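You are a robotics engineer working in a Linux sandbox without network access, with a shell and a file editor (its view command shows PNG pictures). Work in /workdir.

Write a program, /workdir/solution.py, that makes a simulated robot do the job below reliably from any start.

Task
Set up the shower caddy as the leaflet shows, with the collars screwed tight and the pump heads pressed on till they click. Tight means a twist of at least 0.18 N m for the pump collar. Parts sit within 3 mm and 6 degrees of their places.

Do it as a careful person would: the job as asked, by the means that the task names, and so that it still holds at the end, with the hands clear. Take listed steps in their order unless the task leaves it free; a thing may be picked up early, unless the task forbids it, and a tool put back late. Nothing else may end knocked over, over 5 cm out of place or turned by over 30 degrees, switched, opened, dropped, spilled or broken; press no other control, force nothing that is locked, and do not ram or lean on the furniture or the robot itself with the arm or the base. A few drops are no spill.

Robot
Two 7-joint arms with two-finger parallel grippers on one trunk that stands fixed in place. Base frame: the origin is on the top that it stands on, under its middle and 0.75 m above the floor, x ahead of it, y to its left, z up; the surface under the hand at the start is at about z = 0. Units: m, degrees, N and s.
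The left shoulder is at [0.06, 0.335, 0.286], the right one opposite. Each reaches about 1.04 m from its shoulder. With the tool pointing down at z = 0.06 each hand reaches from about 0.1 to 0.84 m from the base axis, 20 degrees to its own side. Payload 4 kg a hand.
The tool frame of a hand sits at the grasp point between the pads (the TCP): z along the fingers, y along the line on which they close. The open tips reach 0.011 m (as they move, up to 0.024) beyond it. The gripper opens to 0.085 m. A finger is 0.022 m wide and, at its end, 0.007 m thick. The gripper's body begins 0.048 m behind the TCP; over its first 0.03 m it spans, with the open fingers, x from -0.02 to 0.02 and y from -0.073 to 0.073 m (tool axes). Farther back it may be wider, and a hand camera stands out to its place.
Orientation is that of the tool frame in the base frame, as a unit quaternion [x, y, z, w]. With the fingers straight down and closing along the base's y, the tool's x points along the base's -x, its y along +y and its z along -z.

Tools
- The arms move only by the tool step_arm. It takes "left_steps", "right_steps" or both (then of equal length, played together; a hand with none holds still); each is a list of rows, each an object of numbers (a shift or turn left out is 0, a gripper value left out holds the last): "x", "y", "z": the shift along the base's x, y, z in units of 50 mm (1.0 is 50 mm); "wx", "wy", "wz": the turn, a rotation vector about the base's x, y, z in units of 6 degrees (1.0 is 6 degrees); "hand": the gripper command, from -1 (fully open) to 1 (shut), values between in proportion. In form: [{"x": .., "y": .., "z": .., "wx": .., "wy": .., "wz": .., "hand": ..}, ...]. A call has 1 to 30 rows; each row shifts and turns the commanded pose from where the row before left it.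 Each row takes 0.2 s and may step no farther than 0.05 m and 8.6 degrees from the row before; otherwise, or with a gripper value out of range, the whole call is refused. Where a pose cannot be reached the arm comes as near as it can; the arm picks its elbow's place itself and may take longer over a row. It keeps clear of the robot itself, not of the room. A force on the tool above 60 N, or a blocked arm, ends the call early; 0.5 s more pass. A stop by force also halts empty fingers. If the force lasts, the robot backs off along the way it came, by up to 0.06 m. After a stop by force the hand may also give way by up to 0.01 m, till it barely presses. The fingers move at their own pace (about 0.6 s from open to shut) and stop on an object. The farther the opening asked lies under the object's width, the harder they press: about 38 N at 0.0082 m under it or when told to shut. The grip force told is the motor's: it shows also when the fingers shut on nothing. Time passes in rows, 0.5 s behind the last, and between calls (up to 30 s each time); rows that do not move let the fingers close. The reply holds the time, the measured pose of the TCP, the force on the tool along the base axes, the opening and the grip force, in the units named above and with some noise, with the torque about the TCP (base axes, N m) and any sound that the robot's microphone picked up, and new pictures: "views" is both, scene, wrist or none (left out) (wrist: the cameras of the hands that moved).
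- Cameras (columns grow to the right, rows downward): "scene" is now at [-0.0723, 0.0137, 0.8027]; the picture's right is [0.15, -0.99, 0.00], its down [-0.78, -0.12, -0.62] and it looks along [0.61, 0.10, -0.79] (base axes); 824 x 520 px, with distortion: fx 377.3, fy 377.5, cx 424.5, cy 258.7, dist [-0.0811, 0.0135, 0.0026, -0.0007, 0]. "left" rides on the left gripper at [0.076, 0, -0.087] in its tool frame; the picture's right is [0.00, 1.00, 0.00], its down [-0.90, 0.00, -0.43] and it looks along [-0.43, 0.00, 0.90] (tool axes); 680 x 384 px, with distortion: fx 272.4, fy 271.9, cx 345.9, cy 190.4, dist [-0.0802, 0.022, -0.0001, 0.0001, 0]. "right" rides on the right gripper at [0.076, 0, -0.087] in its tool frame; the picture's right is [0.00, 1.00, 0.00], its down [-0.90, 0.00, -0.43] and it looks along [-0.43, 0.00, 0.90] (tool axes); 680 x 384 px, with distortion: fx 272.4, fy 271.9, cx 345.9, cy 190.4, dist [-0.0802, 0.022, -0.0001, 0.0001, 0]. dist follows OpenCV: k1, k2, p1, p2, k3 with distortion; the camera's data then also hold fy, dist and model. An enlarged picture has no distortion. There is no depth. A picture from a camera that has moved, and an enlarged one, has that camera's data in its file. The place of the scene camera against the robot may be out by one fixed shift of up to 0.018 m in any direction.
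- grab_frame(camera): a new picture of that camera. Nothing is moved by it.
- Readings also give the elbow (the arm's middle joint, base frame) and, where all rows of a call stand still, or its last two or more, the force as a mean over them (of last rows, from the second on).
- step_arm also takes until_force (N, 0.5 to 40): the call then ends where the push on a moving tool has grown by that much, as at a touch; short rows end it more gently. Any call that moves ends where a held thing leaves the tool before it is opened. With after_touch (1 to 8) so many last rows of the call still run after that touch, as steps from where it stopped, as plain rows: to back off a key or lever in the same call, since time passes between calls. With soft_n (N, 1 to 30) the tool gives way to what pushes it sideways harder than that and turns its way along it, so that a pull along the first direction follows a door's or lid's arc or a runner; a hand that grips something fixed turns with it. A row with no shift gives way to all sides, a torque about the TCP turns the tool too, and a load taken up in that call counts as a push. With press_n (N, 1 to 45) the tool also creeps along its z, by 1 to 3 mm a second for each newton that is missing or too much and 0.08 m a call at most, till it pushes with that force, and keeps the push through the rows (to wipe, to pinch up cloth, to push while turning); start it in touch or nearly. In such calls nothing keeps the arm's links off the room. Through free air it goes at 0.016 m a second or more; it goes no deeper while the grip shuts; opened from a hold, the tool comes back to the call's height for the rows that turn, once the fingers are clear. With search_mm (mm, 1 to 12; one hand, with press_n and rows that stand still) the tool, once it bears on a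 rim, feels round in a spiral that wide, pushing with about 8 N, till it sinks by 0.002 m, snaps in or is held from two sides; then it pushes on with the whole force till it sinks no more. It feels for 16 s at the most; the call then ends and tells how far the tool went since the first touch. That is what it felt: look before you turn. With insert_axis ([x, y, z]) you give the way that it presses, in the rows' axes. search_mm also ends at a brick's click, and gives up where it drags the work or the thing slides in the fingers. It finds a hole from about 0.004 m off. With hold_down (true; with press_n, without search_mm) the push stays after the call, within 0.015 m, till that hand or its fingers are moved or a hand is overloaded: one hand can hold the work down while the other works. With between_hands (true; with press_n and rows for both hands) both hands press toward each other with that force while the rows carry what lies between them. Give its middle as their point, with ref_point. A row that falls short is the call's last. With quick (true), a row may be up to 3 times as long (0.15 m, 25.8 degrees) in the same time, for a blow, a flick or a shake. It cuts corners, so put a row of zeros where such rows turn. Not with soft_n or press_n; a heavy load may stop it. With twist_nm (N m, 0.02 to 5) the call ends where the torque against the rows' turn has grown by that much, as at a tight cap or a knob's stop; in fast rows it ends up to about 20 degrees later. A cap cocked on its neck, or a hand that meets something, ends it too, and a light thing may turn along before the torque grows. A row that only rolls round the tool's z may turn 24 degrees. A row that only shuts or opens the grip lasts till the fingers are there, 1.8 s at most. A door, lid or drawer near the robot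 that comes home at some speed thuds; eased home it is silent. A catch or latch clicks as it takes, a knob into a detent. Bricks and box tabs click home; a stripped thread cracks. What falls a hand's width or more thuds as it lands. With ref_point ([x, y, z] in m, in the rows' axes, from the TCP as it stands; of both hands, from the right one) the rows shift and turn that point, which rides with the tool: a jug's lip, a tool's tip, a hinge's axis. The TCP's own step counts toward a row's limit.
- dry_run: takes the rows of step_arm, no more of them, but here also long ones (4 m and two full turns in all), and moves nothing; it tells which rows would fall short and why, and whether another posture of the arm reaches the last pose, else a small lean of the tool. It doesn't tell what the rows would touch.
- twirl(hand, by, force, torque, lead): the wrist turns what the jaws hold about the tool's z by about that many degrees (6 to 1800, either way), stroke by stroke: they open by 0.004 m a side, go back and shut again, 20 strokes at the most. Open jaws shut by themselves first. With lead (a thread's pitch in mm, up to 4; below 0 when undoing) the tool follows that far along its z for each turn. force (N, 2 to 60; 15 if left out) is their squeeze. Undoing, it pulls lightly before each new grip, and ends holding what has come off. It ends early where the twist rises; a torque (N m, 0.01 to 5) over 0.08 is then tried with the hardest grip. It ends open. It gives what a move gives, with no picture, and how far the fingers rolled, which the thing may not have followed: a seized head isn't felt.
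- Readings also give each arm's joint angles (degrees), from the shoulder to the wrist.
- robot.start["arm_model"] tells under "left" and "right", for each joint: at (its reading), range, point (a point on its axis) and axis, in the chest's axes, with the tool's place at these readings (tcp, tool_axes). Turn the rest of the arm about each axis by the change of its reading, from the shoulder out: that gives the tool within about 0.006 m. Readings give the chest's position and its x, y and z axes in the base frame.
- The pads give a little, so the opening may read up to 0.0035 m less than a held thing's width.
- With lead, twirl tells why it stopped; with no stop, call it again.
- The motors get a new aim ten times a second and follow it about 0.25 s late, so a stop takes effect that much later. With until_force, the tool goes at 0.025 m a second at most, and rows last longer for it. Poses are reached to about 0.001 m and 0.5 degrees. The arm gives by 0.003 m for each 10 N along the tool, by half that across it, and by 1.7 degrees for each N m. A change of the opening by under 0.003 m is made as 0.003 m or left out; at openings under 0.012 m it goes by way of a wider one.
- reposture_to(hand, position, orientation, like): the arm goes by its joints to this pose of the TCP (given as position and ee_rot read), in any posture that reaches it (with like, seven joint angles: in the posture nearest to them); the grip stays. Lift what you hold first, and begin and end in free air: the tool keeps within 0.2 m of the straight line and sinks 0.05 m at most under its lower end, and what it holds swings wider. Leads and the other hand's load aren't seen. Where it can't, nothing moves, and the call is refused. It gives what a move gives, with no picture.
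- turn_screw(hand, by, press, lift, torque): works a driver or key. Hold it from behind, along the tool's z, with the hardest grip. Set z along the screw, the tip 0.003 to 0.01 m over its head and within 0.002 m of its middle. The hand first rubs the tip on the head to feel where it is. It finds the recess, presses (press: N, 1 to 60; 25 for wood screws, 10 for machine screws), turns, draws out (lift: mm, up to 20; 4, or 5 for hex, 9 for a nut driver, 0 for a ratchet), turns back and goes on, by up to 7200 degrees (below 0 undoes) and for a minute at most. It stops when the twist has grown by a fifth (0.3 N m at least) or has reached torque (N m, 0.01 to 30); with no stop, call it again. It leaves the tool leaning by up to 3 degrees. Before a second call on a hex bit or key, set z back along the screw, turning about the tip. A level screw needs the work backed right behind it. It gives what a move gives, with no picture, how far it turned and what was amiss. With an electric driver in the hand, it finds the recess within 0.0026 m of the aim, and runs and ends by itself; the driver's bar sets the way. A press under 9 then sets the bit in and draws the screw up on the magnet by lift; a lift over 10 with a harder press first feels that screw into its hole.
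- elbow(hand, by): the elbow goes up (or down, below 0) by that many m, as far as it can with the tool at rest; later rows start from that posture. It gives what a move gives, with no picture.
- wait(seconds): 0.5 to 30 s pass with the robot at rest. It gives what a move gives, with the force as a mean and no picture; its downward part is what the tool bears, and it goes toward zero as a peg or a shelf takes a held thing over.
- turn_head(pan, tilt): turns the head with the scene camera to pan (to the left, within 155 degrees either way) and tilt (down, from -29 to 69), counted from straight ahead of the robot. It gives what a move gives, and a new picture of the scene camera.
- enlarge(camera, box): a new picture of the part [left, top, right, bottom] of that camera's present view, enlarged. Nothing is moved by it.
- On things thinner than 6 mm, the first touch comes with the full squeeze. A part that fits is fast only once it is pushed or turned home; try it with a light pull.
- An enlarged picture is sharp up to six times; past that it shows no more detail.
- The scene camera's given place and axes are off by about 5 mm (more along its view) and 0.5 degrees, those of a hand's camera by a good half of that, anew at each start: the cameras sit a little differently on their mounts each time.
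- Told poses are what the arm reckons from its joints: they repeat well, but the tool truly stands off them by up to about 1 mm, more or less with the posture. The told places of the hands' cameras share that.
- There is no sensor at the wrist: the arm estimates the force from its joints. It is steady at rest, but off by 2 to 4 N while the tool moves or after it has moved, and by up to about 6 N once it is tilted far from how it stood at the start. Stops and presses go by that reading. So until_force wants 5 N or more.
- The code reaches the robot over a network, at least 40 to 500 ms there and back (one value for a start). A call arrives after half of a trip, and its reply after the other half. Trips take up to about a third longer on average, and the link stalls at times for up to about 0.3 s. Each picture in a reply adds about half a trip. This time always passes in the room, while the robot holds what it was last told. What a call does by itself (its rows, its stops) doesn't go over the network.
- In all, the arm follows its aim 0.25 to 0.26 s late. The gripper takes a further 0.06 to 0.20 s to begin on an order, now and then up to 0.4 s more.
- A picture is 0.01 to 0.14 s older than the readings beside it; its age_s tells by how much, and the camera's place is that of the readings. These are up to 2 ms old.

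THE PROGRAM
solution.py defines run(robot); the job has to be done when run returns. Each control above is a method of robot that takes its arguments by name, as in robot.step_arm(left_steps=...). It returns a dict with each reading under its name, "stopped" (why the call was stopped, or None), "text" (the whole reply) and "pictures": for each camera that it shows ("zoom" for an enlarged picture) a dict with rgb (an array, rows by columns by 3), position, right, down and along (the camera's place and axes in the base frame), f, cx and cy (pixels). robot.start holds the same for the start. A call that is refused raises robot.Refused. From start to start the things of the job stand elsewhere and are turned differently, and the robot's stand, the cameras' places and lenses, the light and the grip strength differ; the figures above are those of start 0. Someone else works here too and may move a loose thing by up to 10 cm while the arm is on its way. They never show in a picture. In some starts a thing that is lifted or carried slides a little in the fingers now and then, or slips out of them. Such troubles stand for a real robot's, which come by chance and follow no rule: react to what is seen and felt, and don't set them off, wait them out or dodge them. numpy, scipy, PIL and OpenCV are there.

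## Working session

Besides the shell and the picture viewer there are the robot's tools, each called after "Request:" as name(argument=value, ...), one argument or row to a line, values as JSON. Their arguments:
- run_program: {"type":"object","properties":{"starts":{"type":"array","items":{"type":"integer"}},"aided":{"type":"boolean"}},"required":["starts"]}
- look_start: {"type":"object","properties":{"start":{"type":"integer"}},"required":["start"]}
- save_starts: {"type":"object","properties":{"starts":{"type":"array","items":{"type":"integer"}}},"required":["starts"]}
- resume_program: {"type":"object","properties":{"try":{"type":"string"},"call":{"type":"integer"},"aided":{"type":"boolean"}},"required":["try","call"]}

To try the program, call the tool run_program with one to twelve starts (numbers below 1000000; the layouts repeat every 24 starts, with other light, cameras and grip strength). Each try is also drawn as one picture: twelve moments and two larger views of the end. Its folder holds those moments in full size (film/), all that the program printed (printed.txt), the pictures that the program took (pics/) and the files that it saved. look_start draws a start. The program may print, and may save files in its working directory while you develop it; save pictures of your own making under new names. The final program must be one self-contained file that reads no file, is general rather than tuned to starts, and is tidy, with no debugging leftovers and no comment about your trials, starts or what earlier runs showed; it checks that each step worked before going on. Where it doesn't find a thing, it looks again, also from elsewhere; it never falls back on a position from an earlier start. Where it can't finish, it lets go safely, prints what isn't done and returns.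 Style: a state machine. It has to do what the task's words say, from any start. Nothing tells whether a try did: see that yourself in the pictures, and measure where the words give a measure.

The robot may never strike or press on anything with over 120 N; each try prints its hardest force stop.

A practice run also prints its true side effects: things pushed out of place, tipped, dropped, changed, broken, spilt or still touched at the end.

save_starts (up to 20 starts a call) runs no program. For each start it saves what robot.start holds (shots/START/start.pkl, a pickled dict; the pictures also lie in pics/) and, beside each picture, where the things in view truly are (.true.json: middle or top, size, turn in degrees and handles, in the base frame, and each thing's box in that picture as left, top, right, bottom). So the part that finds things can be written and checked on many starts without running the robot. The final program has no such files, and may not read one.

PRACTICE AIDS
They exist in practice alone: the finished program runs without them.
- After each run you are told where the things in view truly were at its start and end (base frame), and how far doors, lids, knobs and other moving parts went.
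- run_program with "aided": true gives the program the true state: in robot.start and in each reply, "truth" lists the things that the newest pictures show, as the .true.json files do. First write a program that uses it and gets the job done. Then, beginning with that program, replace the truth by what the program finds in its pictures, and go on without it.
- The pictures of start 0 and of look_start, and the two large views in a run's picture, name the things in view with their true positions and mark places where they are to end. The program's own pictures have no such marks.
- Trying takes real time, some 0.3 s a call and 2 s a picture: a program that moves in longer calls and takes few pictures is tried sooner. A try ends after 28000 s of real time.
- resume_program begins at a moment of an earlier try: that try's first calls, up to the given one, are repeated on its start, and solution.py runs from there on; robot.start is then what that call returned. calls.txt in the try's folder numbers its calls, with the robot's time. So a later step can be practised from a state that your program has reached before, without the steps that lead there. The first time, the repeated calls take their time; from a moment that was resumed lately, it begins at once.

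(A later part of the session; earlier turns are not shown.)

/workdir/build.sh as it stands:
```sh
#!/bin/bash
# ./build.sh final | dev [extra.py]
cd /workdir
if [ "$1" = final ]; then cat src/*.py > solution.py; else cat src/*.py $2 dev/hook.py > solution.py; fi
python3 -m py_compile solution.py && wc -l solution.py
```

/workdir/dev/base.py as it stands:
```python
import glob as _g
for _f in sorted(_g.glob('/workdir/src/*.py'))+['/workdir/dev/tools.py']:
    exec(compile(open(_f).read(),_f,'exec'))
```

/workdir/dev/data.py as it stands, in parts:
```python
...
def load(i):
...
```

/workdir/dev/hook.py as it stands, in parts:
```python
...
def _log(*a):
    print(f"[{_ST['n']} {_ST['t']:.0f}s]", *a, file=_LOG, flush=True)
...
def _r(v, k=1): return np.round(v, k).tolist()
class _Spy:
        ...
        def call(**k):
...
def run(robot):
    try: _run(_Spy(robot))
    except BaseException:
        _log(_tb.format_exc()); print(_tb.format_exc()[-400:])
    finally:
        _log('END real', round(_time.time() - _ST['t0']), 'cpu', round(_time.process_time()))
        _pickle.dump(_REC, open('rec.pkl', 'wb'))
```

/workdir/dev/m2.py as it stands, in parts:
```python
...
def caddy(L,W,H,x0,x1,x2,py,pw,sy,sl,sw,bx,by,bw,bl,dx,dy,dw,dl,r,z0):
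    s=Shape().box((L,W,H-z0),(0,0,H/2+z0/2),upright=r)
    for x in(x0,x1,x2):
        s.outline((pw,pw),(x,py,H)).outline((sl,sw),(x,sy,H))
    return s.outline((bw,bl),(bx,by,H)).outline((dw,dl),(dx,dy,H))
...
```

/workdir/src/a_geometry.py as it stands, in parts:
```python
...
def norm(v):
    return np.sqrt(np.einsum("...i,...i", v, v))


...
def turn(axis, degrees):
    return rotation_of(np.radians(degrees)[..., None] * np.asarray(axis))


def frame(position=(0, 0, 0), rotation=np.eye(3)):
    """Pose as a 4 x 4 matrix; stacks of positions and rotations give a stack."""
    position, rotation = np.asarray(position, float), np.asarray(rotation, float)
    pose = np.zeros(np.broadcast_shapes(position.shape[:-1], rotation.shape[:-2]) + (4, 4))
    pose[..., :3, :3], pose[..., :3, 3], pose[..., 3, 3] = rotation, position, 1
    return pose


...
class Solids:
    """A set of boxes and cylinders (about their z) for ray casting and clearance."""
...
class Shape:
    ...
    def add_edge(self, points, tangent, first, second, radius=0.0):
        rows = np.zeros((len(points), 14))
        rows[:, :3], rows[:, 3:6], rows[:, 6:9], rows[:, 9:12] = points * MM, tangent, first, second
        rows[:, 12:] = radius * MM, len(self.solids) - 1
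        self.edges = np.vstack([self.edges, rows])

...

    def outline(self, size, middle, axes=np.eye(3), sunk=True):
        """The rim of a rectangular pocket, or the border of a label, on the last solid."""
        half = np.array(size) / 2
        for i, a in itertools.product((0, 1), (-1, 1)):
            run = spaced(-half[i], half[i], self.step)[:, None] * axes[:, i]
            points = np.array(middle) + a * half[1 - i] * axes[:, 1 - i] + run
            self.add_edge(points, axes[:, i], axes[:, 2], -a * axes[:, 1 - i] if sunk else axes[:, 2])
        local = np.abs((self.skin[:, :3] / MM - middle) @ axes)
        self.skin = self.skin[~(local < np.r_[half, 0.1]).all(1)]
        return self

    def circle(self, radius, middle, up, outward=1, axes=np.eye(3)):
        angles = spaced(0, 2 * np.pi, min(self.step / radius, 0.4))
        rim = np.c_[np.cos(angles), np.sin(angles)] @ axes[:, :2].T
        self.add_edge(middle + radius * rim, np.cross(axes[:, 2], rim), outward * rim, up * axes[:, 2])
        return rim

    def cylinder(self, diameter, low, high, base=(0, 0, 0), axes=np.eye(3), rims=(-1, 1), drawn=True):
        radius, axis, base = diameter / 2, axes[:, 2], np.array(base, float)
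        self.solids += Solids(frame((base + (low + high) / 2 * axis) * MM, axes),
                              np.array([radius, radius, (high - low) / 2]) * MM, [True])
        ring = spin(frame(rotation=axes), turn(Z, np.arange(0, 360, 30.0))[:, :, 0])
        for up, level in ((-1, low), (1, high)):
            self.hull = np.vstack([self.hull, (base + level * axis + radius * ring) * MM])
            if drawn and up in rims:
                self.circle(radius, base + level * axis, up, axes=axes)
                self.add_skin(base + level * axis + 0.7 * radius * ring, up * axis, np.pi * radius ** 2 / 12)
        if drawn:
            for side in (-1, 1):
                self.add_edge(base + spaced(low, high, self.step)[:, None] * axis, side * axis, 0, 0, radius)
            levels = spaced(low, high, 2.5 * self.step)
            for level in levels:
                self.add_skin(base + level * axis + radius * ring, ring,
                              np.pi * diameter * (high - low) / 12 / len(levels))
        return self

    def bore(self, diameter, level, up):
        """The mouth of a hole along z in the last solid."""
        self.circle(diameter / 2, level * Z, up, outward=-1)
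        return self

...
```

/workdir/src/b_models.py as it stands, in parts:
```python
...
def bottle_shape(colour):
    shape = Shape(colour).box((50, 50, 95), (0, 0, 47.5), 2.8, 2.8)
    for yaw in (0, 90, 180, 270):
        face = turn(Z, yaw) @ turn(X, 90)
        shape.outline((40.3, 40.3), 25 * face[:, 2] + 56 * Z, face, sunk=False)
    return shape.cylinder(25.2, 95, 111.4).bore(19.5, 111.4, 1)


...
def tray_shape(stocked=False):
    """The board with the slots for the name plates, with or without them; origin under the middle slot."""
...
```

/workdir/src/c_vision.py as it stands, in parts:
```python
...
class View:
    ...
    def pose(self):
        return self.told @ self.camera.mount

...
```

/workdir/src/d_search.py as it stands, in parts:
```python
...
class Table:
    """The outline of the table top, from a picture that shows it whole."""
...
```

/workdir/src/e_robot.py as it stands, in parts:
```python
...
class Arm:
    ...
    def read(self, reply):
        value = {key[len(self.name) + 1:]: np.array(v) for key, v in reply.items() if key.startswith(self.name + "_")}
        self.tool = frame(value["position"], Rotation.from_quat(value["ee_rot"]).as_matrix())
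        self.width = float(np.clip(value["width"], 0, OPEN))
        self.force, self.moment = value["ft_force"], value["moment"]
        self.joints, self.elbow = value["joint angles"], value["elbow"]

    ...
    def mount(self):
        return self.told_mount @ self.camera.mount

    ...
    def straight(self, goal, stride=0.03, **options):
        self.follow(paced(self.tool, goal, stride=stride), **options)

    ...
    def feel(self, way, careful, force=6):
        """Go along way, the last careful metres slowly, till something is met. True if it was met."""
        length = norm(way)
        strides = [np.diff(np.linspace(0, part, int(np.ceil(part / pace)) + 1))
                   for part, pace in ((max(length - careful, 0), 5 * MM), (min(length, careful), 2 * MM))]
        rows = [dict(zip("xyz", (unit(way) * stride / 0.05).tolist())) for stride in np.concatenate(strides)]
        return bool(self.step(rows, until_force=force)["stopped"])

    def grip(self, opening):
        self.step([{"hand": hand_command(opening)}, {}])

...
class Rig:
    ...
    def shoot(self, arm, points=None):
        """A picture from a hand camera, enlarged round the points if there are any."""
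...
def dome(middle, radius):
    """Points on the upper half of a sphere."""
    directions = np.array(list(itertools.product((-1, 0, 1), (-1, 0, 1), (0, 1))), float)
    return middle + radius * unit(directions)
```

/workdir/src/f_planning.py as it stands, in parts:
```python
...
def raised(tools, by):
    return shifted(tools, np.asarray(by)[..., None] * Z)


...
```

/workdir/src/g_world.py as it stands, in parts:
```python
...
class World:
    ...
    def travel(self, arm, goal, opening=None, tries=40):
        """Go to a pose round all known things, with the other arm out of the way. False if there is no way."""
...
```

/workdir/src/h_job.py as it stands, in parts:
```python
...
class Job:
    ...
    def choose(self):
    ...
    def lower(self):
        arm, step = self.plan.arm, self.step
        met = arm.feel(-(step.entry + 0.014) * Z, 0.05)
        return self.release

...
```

View /workdir/scratch/o.png

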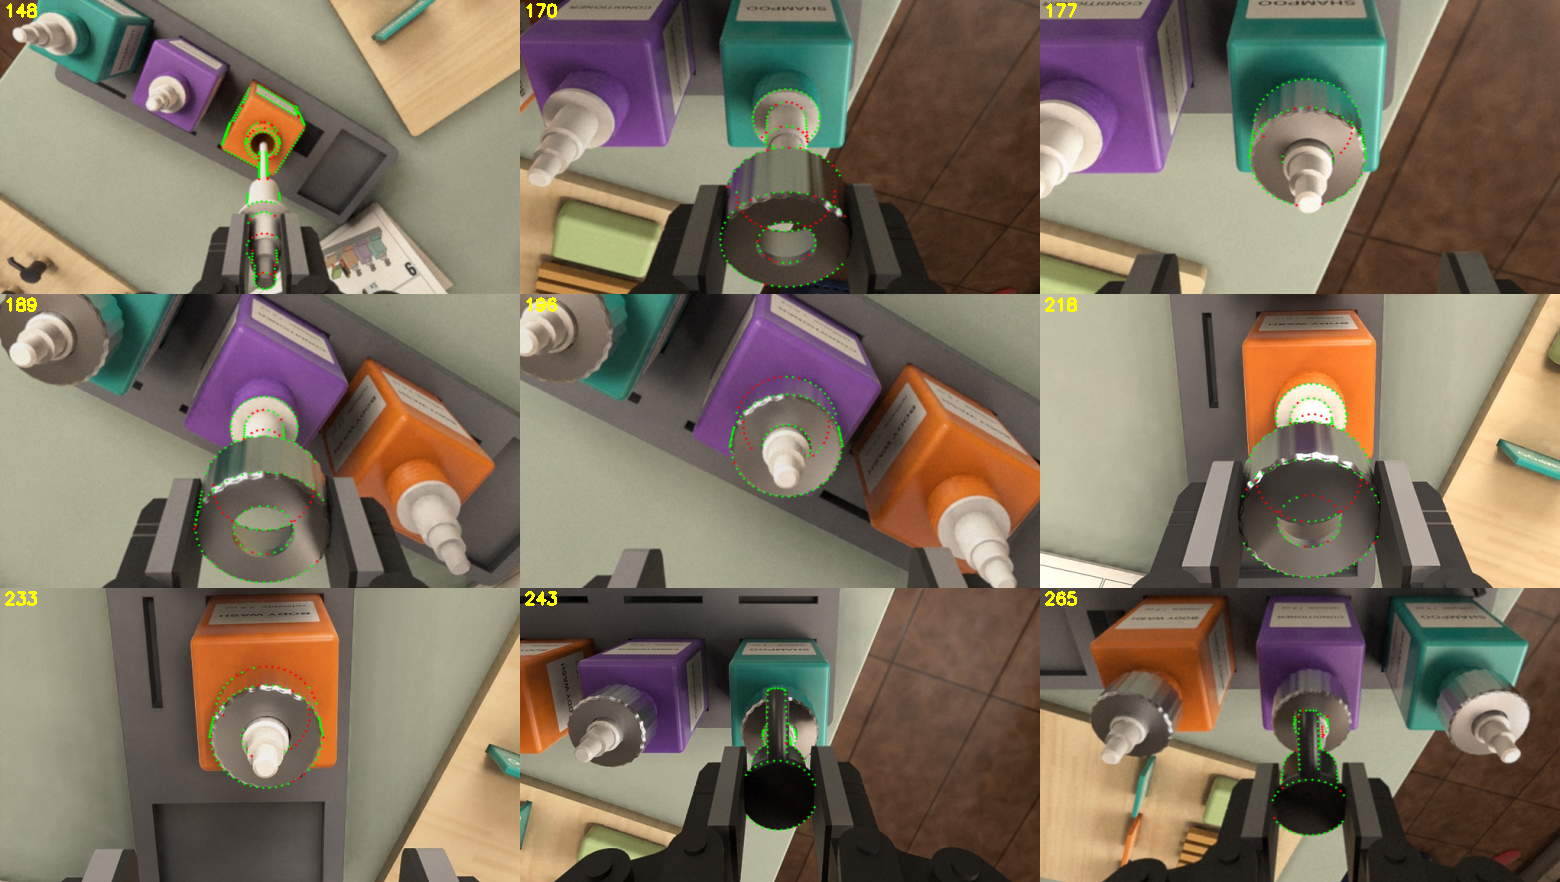

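```bash
cd /workdir
python3 - <<'EOF'
s=open('src/a_geometry.py').read()
s=s.replace('''    def outline(self, size, middle, axes=np.eye(3), sunk=True):''','''    def outline(self, size, middle, axes=np.eye(3)):''')
s=s.replace("axes[:, 2], -a * axes[:, 1 - i] if sunk else axes[:, 2])","axes[:, 2], axes[:, 2])")
s=s.replace("def circle(self, radius, middle, up, outward=1, axes=np.eye(3)):","def circle(self, radius, middle, up, axes=np.eye(3), sunk=False):")
s=s.replace('''        self.add_edge(middle + radius * rim, np.cross(axes[:, 2], rim), outward * rim, up * axes[:, 2])
        return rim
''','''        face = up * axes[:, 2]
        self.add_edge(middle + radius * rim, np.cross(axes[:, 2], rim), face if sunk else rim, face)
''')
s=s.replace("self.circle(radius, base + level * axis, up, axes=axes)","self.circle(radius, base + level * axis, up, axes)").replace("level * Z, up, outward=-1)","level * Z, up, sunk=True)")
open('src/a_geometry.py','w').write(s)
s=open('src/b_models.py').read()
s=s.replace(", face, sunk=False)",", face)")
open('src/b_models.py','w').write(s)
EOF
cat > dev/resume.py <<'EOF'


import pickle as _pk
_name, _n = open('/workdir/scratch/resume.txt').read().split()[:2]; _n = int(_n)
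_R = _pk.load(open(f'/workdir/runs/{_name}/rec.pkl', 'rb'))
_S = [r for r in _R if r[0] == 'state' and r[1] <= _n and r[2] == 'choose'][-1]
_init = Job.__init__
def _ji(s, robot):
    st = [r[1] for r in _R if r[0] == 'start'] or [_pk.load(open(f"/workdir/shots/{int(_name.split('start')[1])}/start.pkl", 'rb'))]
    robot.start = st[0]; _init(s, robot)
    r = robot.wait(seconds=0.5)
    for a in s.rig.arms: a.read(r)
    w = s.world; w.unknown = Solids(); w.tray.shape = tray_shape(); w.table = Table.__new__(Table); w.table.sides = _S[5]
    for t, (_, p) in zip(w.fixtures + w.parts, _S[3]): t.pose, t.sure = p, p is not None
    cams = list({r[8]: r for r in _R if r[0] == 'view'}.values())
    for c, r in zip([s.rig.scene] + [a.camera for a in s.rig.arms], cams):
        c.mount[:] = r[6]; c.table = r[7]
    for step in s.steps:
        near = [t for t in w.parts if t.name == step.kind.name and t.pose is not None and norm((t.pose - w.caddy.pose @ step.seat)[:3, 3] * (1, 1, .3)) < 0.006]
        if not near: break
        step.part, step.done = near[0], True; w.placed.append(near[0])
Job.__init__ = _ji
def survey(s): return s.choose() if False else _after(s)
def _after(s): return s.choose
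Job.survey = survey
EOF
sed -i "s/^    try: _run(_Spy(robot))/    _REC.append(('start', {k: v for k, v in robot.start.items()}))\n    try: _run(_Spy(robot))/" dev/hook.py
cat dev/resume.py > scratch/exp.py; cat >> scratch/exp.py <<'EOF'
def _after(s):
    arm=s.rig.arms[1]; w=s.world; R=s.rig.robot
    P=lambda: _log('   pos',_r(arm.tool[:3,3]*1000,2),'q7',arm.joints[6],'M',arm.moment)
    top=lambda i,z,yaw: frame(np.r_[s.steps[i].part.pose[:2,3],z],turn(Z,yaw)@DOWN)
    w.travel(arm,top(1,0.22,0),0.05); P()
    for d in (0,0.3,0.3,0.3,0.3,-0.3,-0.3,-0.3,-0.3,-0.3,1,1,-1,-1,-1):
        arm.step([{'x':d/50},{}]); _log('dx',d); P()
    arm.call('wait',seconds=2); P()
    for i,tq in ((1,0.25),(0,0.5),(2,1.0)):
        w.travel(arm,top(i,0.22,0),0.05)
        arm.feel(top(i,0.118+0.022,0)[:3,3]-arm.tool[:3,3],0.01,8); P()
        for k in range(4):
            r=arm.call('twirl',hand='right',by=720,force=20,torque=tq,lead=2.5); P()
            v=s.rig.shoot(arm,dome(np.r_[top(i,0.11,0)[:3,3]],0.06)); _log([ (t['name'],t['centre'],t['yaw']) for t in _ST['truth'] if 'collar' in t['name'] or 'caddy' in t['name']])
            if 'twist' in r['text'].lower(): break
        arm.grip(0.05); arm.straight(raised(arm.tool,0.07))
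EOF
echo "013_start22 233" > scratch/resume.txt; ./build.sh dev scratch/exp.py; sed -n '228,236p' runs/013_start22/calls.txt
```

```text
2050 solution.py
228 444.9 s step_arm
229 445.9 s step_arm
230 450.1 s step_arm
231 451.4 s step_arm
232 453.4 s step_arm
233 453.6 s enlarge
234 456.8 s step_arm
235 456.9 s enlarge
236 458.1 s step_arm
```

Request:
resume_program(
  try="013_start22",
  call=232,
  aided=true,
)

```text
start 22: the program ran to its end; ended at 942 s after 46 calls; force stops 0; side effects: none; picture: runs/014_start22/film.png
truly, at the start (base frame, m): shower caddy middle [0.501, -0.13, 0.015], turned -162.0 degrees; refill bottle middle [0.37, -0.374, 0.068], turned -78.0 degrees; pump tube middle [0.405, 0.195, 0.084], turned 90.0 degrees; name plate middle [0.465, -0.301, 0.021], turned 86.0 degrees; refill bottle middle [0.39, -0.296, 0.068], turned 86.0 degrees; pump tube middle [0.405, 0.27, 0.084], turned 90.0 degrees; name plate middle [0.456, -0.45, 0.021], turned 86.0 degrees; refill bottle middle [0.402, -0.468, 0.068], turned 76.0 degrees; pump tube middle [0.405, 0.345, 0.084], turned 90.0 degrees; name plate middle [0.461, -0.376, 0.021], turned 86.0 degrees; drip dish middle [0.546, -0.456, 0.023], turned 86.0 degrees; soap grid middle [0.551, -0.376, 0.02], turned 86.0 degrees; olive soap middle [0.555, -0.301, 0.023], turned 86.0 degrees; hand brush middle [0.611, 0.353, 0.054], turned 60.0 degrees; pump collar middle [0.625, 0.222, 0.019], turned 172.0 degrees; pump head middle [0.54, 0.195, 0.032], turned 90.0 degrees
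truly, at the end (base frame, m): shower caddy middle [0.501, -0.13, 0.015], turned -162.0 degrees; refill bottle middle [0.627, -0.104, 0.064], turned -71.0 degrees; pump tube middle [0.627, -0.103, 0.086], turned 48.0 degrees; name plate middle [0.465, -0.301, 0.021], turned 86.0 degrees; refill bottle middle [0.556, -0.127, 0.064], turned 110.0 degrees; pump tube middle [0.556, -0.127, 0.086], turned 51.0 degrees; name plate middle [0.456, -0.45, 0.021], turned 86.0 degrees; refill bottle middle [0.485, -0.151, 0.064], turned 107.0 degrees; pump tube middle [0.485, -0.151, 0.086], turned 49.0 degrees; name plate middle [0.461, -0.376, 0.021], turned 86.0 degrees; drip dish middle [0.546, -0.456, 0.023], turned 86.0 degrees; soap grid middle [0.551, -0.376, 0.02], turned 86.0 degrees; olive soap middle [0.555, -0.301, 0.023], turned 86.0 degrees; hand brush middle [0.611, 0.353, 0.054], turned 61.0 degrees; pump collar middle [0.556, -0.127, 0.115], turned 154.0 degrees; pump head middle [0.54, 0.195, 0.032], turned 90.0 degrees
```

```bash
cd /workdir && cut -c1-520 runs/014_start22/log.txt; export OMP_NUM_THREADS=1; ls runs/014_start22/pics | head -30
```

```text
[1 455s] STATE survey
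[2 457s]    pos [556.4, -126.5, 220.0] q7 -22.6 M [ 0.06 -0.03  0.1 ]
[3 458s] dx 0
[3 458s]    pos [556.4, -126.9, 220.0] q7 -22.5 M [ 0.   -0.06  0.1 ]
[4 459s] dx 0.3
[4 459s]    pos [556.4, -126.9, 220.0] q7 -22.5 M [ 0.02 -0.04  0.08]
[5 460s] dx 0.3
[5 460s]    pos [556.4, -126.9, 220.0] q7 -22.5 M [ 0.02 -0.04  0.09]
[6 461s] dx 0.3
[6 461s]    pos [556.9, -126.6, 220.0] q7 -22.5 M [ 0.06 -0.01  0.04]
[7 462s] dx 0.3
[7 462s]    pos [556.9, -126.6, 220.2] q7 -22.5 M [ 0.03 -0.03  0.05]
[8 463s] dx -0.3
[8 463s]    pos [556.9, -126.6, 220.1] q7 -22.5 M [0.05 0.   0.05]
[9 464s] dx -0.3
[9 464s]    pos [556.9, -126.6, 220.2] q7 -22.5 M [ 0.05 -0.01  0.04]
[10 465s] dx -0.3
[10 465s]    pos [556.9, -126.6, 220.2] q7 -22.5 M [0.04 0.01 0.03]
[11 466s] dx -0.3
[11 466s]    pos [556.0, -126.6, 219.9] q7 -22.6 M [0.04 0.01 0.04]
[12 468s] dx -0.3
[12 468s]    pos [556.1, -126.6, 219.9] q7 -22.6 M [0.02 0.01 0.04]
[13 469s] dx 1
[13 469s]    pos [556.9, -126.7, 220.0] q7 -22.5 M [ 0.1  -0.06 -0.05]
[14 470s] dx 1
[14 470s]    pos [557.9, -126.6, 220.1] q7 -22.5 M [ 0.06 -0.06 -0.02]
[15 471s] dx -1
[15 471s]    pos [557.0, -126.5, 220.1] q7 -22.5 M [ 0.08  0.04 -0.03]
[16 472s] dx -1
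[16 472s]    pos [556.0, -126.4, 220.2] q7 -22.6 M [ 0.1   0.06 -0.02]
[17 473s] dx -1
[17 473s]    pos [554.9, -126.5, 220.2] q7 -22.6 M [0.04 0.05 0.03]
[18 476s]    pos [554.9, -126.5, 220.2] q7 -22.6 M [0.04 0.03 0.02]
[20 481s]   feel met=False tool [556.4, -126.3, 139.1] y0.2 t179.7 part  F[0.6, 1.6, 0.9]
[20 481s]    pos [556.4, -126.3, 139.1] q7 -22.7 M [-0.18  0.2   0.12]
[21 542s]     twirl right {'by': 720, 'force': 20, 'torque': 0.25, 'lead': 2.5} fingers rolled: 720.0|strokes: 6 F [1.1, 1.9, 0.8] w 0.0505
[21 542s]    pos [554.9, -127.9, 135.5] q7 -22.1 M [-0.06  0.07  0.13]
[22 542s] [('shower caddy', [0.501, -0.13, 0.015], -162.0), ('pump collar', [0.556, -0.128, 0.118], 164.0)]
[23 582s]     twirl right {'by': 720, 'force': 20, 'torque': 0.25, 'lead': 2.5} fingers rolled: 364.0|strokes: 5|stopped: the twist at the wrist rose to the torque asked for F [-0.8, 1.1, 1.2] w 0.0505
[23 582s]    pos [557.3, -127.6, 132.7] q7 -33.2 M [-0.13 -0.14  0.07]
[24 582s] [('shower caddy', [0.501, -0.13, 0.015], -162.0), ('pump collar', [0.556, -0.127, 0.115], 154.0)]
[25 584s]   grip 0.05 w=0.0505
[28 592s]   feel met=False tool [626.7, -103.0, 139.4] y0.2 t179.8 part  F[-0.3, 0.4, 1.5]
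[28 592s]    pos [626.7, -103.0, 139.4] q7 -21.5 M [-0.06 -0.03  0.01]
[29 652s]     twirl right {'by': 720, 'force': 20, 'torque': 0.5, 'lead': 2.5} fingers rolled: 720.0|strokes: 6 F [0.3, 1.4, 0.0] w 0.0508
[29 652s]    pos [626.6, -103.4, 134.5] q7 -21.0 M [0.02 0.2  0.15]
[30 652s] [('shower caddy', [0.501, -0.13, 0.015], -162.0), ('pump collar', [0.556, -0.127, 0.115], 154.0)]
[31 694s]     twirl right {'by': 720, 'force': 20, 'torque': 0.5, 'lead': 2.5} fingers rolled: 379.0|strokes: 5|stopped: the twist at the wrist rose to the torque asked for F [0.4, 0.7, 1.4] w 0.05
[31 694s]    pos [627.5, -103.7, 132.6] q7 9.1 M [-0.06 -0.03  0.06]
[32 694s] [('shower caddy', [0.501, -0.13, 0.015], -162.0), ('pump collar', [0.556, -0.127, 0.115], 154.0)]
[33 696s]   grip 0.05 w=0.05
[36 704s]   feel met=False tool [483.9, -149.7, 140.1] y0.0 t179.9 part  F[0.4, 0.8, 1.5]
[36 704s]    pos [483.9, -149.7, 140.1] q7 -23.8 M [-0.15 -0.05  0.08]
[37 754s]     twirl right {'by': 720, 'force': 20, 'torque': 1.0, 'lead': 2.5} fingers rolled: 720.0|strokes: 5 F [0.3, 1.2, 0.2] w 0.0505
[37 754s]    pos [484.9, -151.6, 134.8] q7 -170.0 M [-0.18 -0.17  0.07]
[38 754s] [('shower caddy', [0.501, -0.13, 0.015], -162.0), ('pump collar', [0.556, -0.127, 0.115], 154.0)]
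[39 818s]     twirl right {'by': 720, 'force': 20, 'torque': 1.0, 'lead': 2.5} fingers rolled: 376.0|strokes: 6|stopped: it turns too hard, or the strokes slip, at about 0.81 N m F [-0.6, 0.7, -0.4] w 0.0495
[39 818s]    pos [484.8, -151.0, 133.3] q7 -47.7 M [-0.12 -0.25  0.13]
[40 818s] [('shower caddy', [0.501, -0.13, 0.015], -162.0), ('pump collar', [0.556, -0.127, 0.115], 154.0)]
[41 864s]     twirl right {'by': 720, 'force': 20, 'torque': 1.0, 'lead': 2.5} fingers rolled: 233.0|strokes: 5|stopped: it turns too hard, or the strokes slip, at about 0.89 N m F [-0.7, 1.1, 0.6] w 0.0508
[41 864s]    pos [484.5, -151.1, 133.2] q7 -124.1 M [-0.2  -0.2  -0.05]
[42 864s] [('shower caddy', [0.501, -0.13, 0.015], -162.0), ('pump collar', [0.556, -0.127, 0.115], 154.0)]
[43 939s]     twirl right {'by': 720, 'force': 20, 'torque': 1.0, 'lead': 2.5} fingers rolled: 720.0|strokes: 5 F [0.8, 0.1, -0.2] w 0.05
[43 939s]    pos [484.9, -151.0, 132.7] q7 -122.0 M [-0.01  0.1  -0.04]
[44 939s] [('shower caddy', [0.501, -0.13, 0.015], -162.0), ('pump collar', [0.556, -0.127, 0.115], 154.0)]
[45 940s]   grip 0.05 w=0.05
[46 942s] END real 1219 cpu 2
295_zoom.json
295_zoom.png
298_zoom.json
298_zoom.png
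305_zoom.json
305_zoom.png
308_zoom.json
308_zoom.png
315_zoom.json
315_zoom.png
318_zoom.json
318_zoom.png
321_zoom.json
321_zoom.png
324_zoom.json
324_zoom.png
```

```bash
cd /workdir && ls -la . src dev && wc -l src/*.py && cat build.sh
```

```text
.:
total 156
drwxr-xr-x 11 agent agent   4096 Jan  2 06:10 .
drwxr-xr-x 22 root  root    4096 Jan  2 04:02 ..
drwxr-xr-x  2 agent agent   4096 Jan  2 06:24 __pycache__
-rwxr-xr-x  1 agent agent    220 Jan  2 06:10 build.sh
drwxr-xr-x  2 agent agent   4096 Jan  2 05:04 data
drwxr-xr-x  2 agent agent   4096 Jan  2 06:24 dev
drwxr-xr-x  2 agent agent   4096 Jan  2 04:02 pics
drwxr-xr-x 36 agent agent   4096 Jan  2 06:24 runs
drwxr-xr-x  2 agent agent   4096 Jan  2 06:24 scratch
drwxr-xr-x 26 agent agent   4096 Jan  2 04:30 shots
-rw-r--r--  1 agent agent 101401 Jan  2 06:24 solution.py
drwxr-xr-x  2 agent agent   4096 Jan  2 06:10 src
drwxr-xr-x  3 agent agent   4096 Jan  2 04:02 start0

dev:
total 128
drwxr-xr-x  2 agent agent 4096 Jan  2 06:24 .
drwxr-xr-x 11 agent agent 4096 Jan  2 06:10 ..
-rw-r--r--  1 agent agent  137 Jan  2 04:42 base.py
-rw-r--r--  1 agent agent 1891 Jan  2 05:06 d1.py
-rw-r--r--  1 agent agent 3677 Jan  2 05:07 d2.py
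-rw-r--r--  1 agent agent 1643 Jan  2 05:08 d3.py
-rw-r--r--  1 agent agent  498 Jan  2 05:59 d4.py
-rw-r--r--  1 agent agent 1183 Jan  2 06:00 d5.py
-rw-r--r--  1 agent agent  315 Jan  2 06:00 d6.py
-rw-r--r--  1 agent agent 2274 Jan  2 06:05 data.py
-rw-r--r--  1 agent agent 5566 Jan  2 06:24 hook.py
-rw-r--r--  1 agent agent 1196 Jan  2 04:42 m1.py
-rw-r--r--  1 agent agent 2422 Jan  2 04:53 m2.py
-rw-r--r--  1 agent agent 3581 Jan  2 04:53 m3.py
-rw-r--r--  1 agent agent 1893 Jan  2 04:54 m4.py
-rw-r--r--  1 agent agent 1089 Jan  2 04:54 m5.py
-rw-r--r--  1 agent agent 1279 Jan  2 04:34 p1.py
-rw-r--r--  1 agent agent 1171 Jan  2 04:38 p2.py
-rw-r--r--  1 agent agent 3841 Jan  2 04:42 p3.py
-rw-r--r--  1 agent agent 3662 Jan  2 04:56 p4.py
-rw-r--r--  1 agent agent 1375 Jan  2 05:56 p5.py
-rw-r--r--  1 agent agent 4834 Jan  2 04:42 probe_lib.py
-rw-r--r--  1 agent agent 1924 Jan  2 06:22 replay.py
-rw-r--r--  1 agent agent 1330 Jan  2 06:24 resume.py
-rw-r--r--  1 agent agent 1000 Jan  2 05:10 t1.py
-rw-r--r--  1 agent agent 1977 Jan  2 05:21 t2.py
-rw-r--r--  1 agent agent 1509 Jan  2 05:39 t3.py
-rw-r--r--  1 agent agent 2123 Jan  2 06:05 t4.py
-rw-r--r--  1 agent agent 2525 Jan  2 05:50 t5.py
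-rw-r--r--  1 agent agent 2871 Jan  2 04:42 tools.py

src:
total 116
drwxr-xr-x  2 agent agent  4096 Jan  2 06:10 .
drwxr-xr-x 11 agent agent  4096 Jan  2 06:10 ..
-rw-r--r--  1 agent agent 11544 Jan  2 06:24 a_geometry.py
-rw-r--r--  1 agent agent 12977 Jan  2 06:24 b_models.py
-rw-r--r--  1 agent agent 13308 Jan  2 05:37 c_vision.py
-rw-r--r--  1 agent agent 17153 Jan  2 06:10 d_search.py
-rw-r--r--  1 agent agent  6854 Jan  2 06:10 e_robot.py
-rw-r--r--  1 agent agent 14345 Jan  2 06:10 f_planning.py
-rw-r--r--  1 agent agent 10089 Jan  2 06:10 g_world.py
-rw-r--r--  1 agent agent  7233 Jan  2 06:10 h_job.py
  265 src/a_geometry.py
  277 src/b_models.py
  256 src/c_vision.py
  334 src/d_search.py
  165 src/e_robot.py
  285 src/f_planning.py
  186 src/g_world.py
  162 src/h_job.py
 1930 total
#!/bin/bash
# ./build.sh final | dev [extra.py]
cd /workdir
if [ "$1" = final ]; then cat src/*.py > solution.py; else cat src/*.py $2 dev/hook.py > solution.py; fi
python3 -m py_compile solution.py && wc -l solution.py
```

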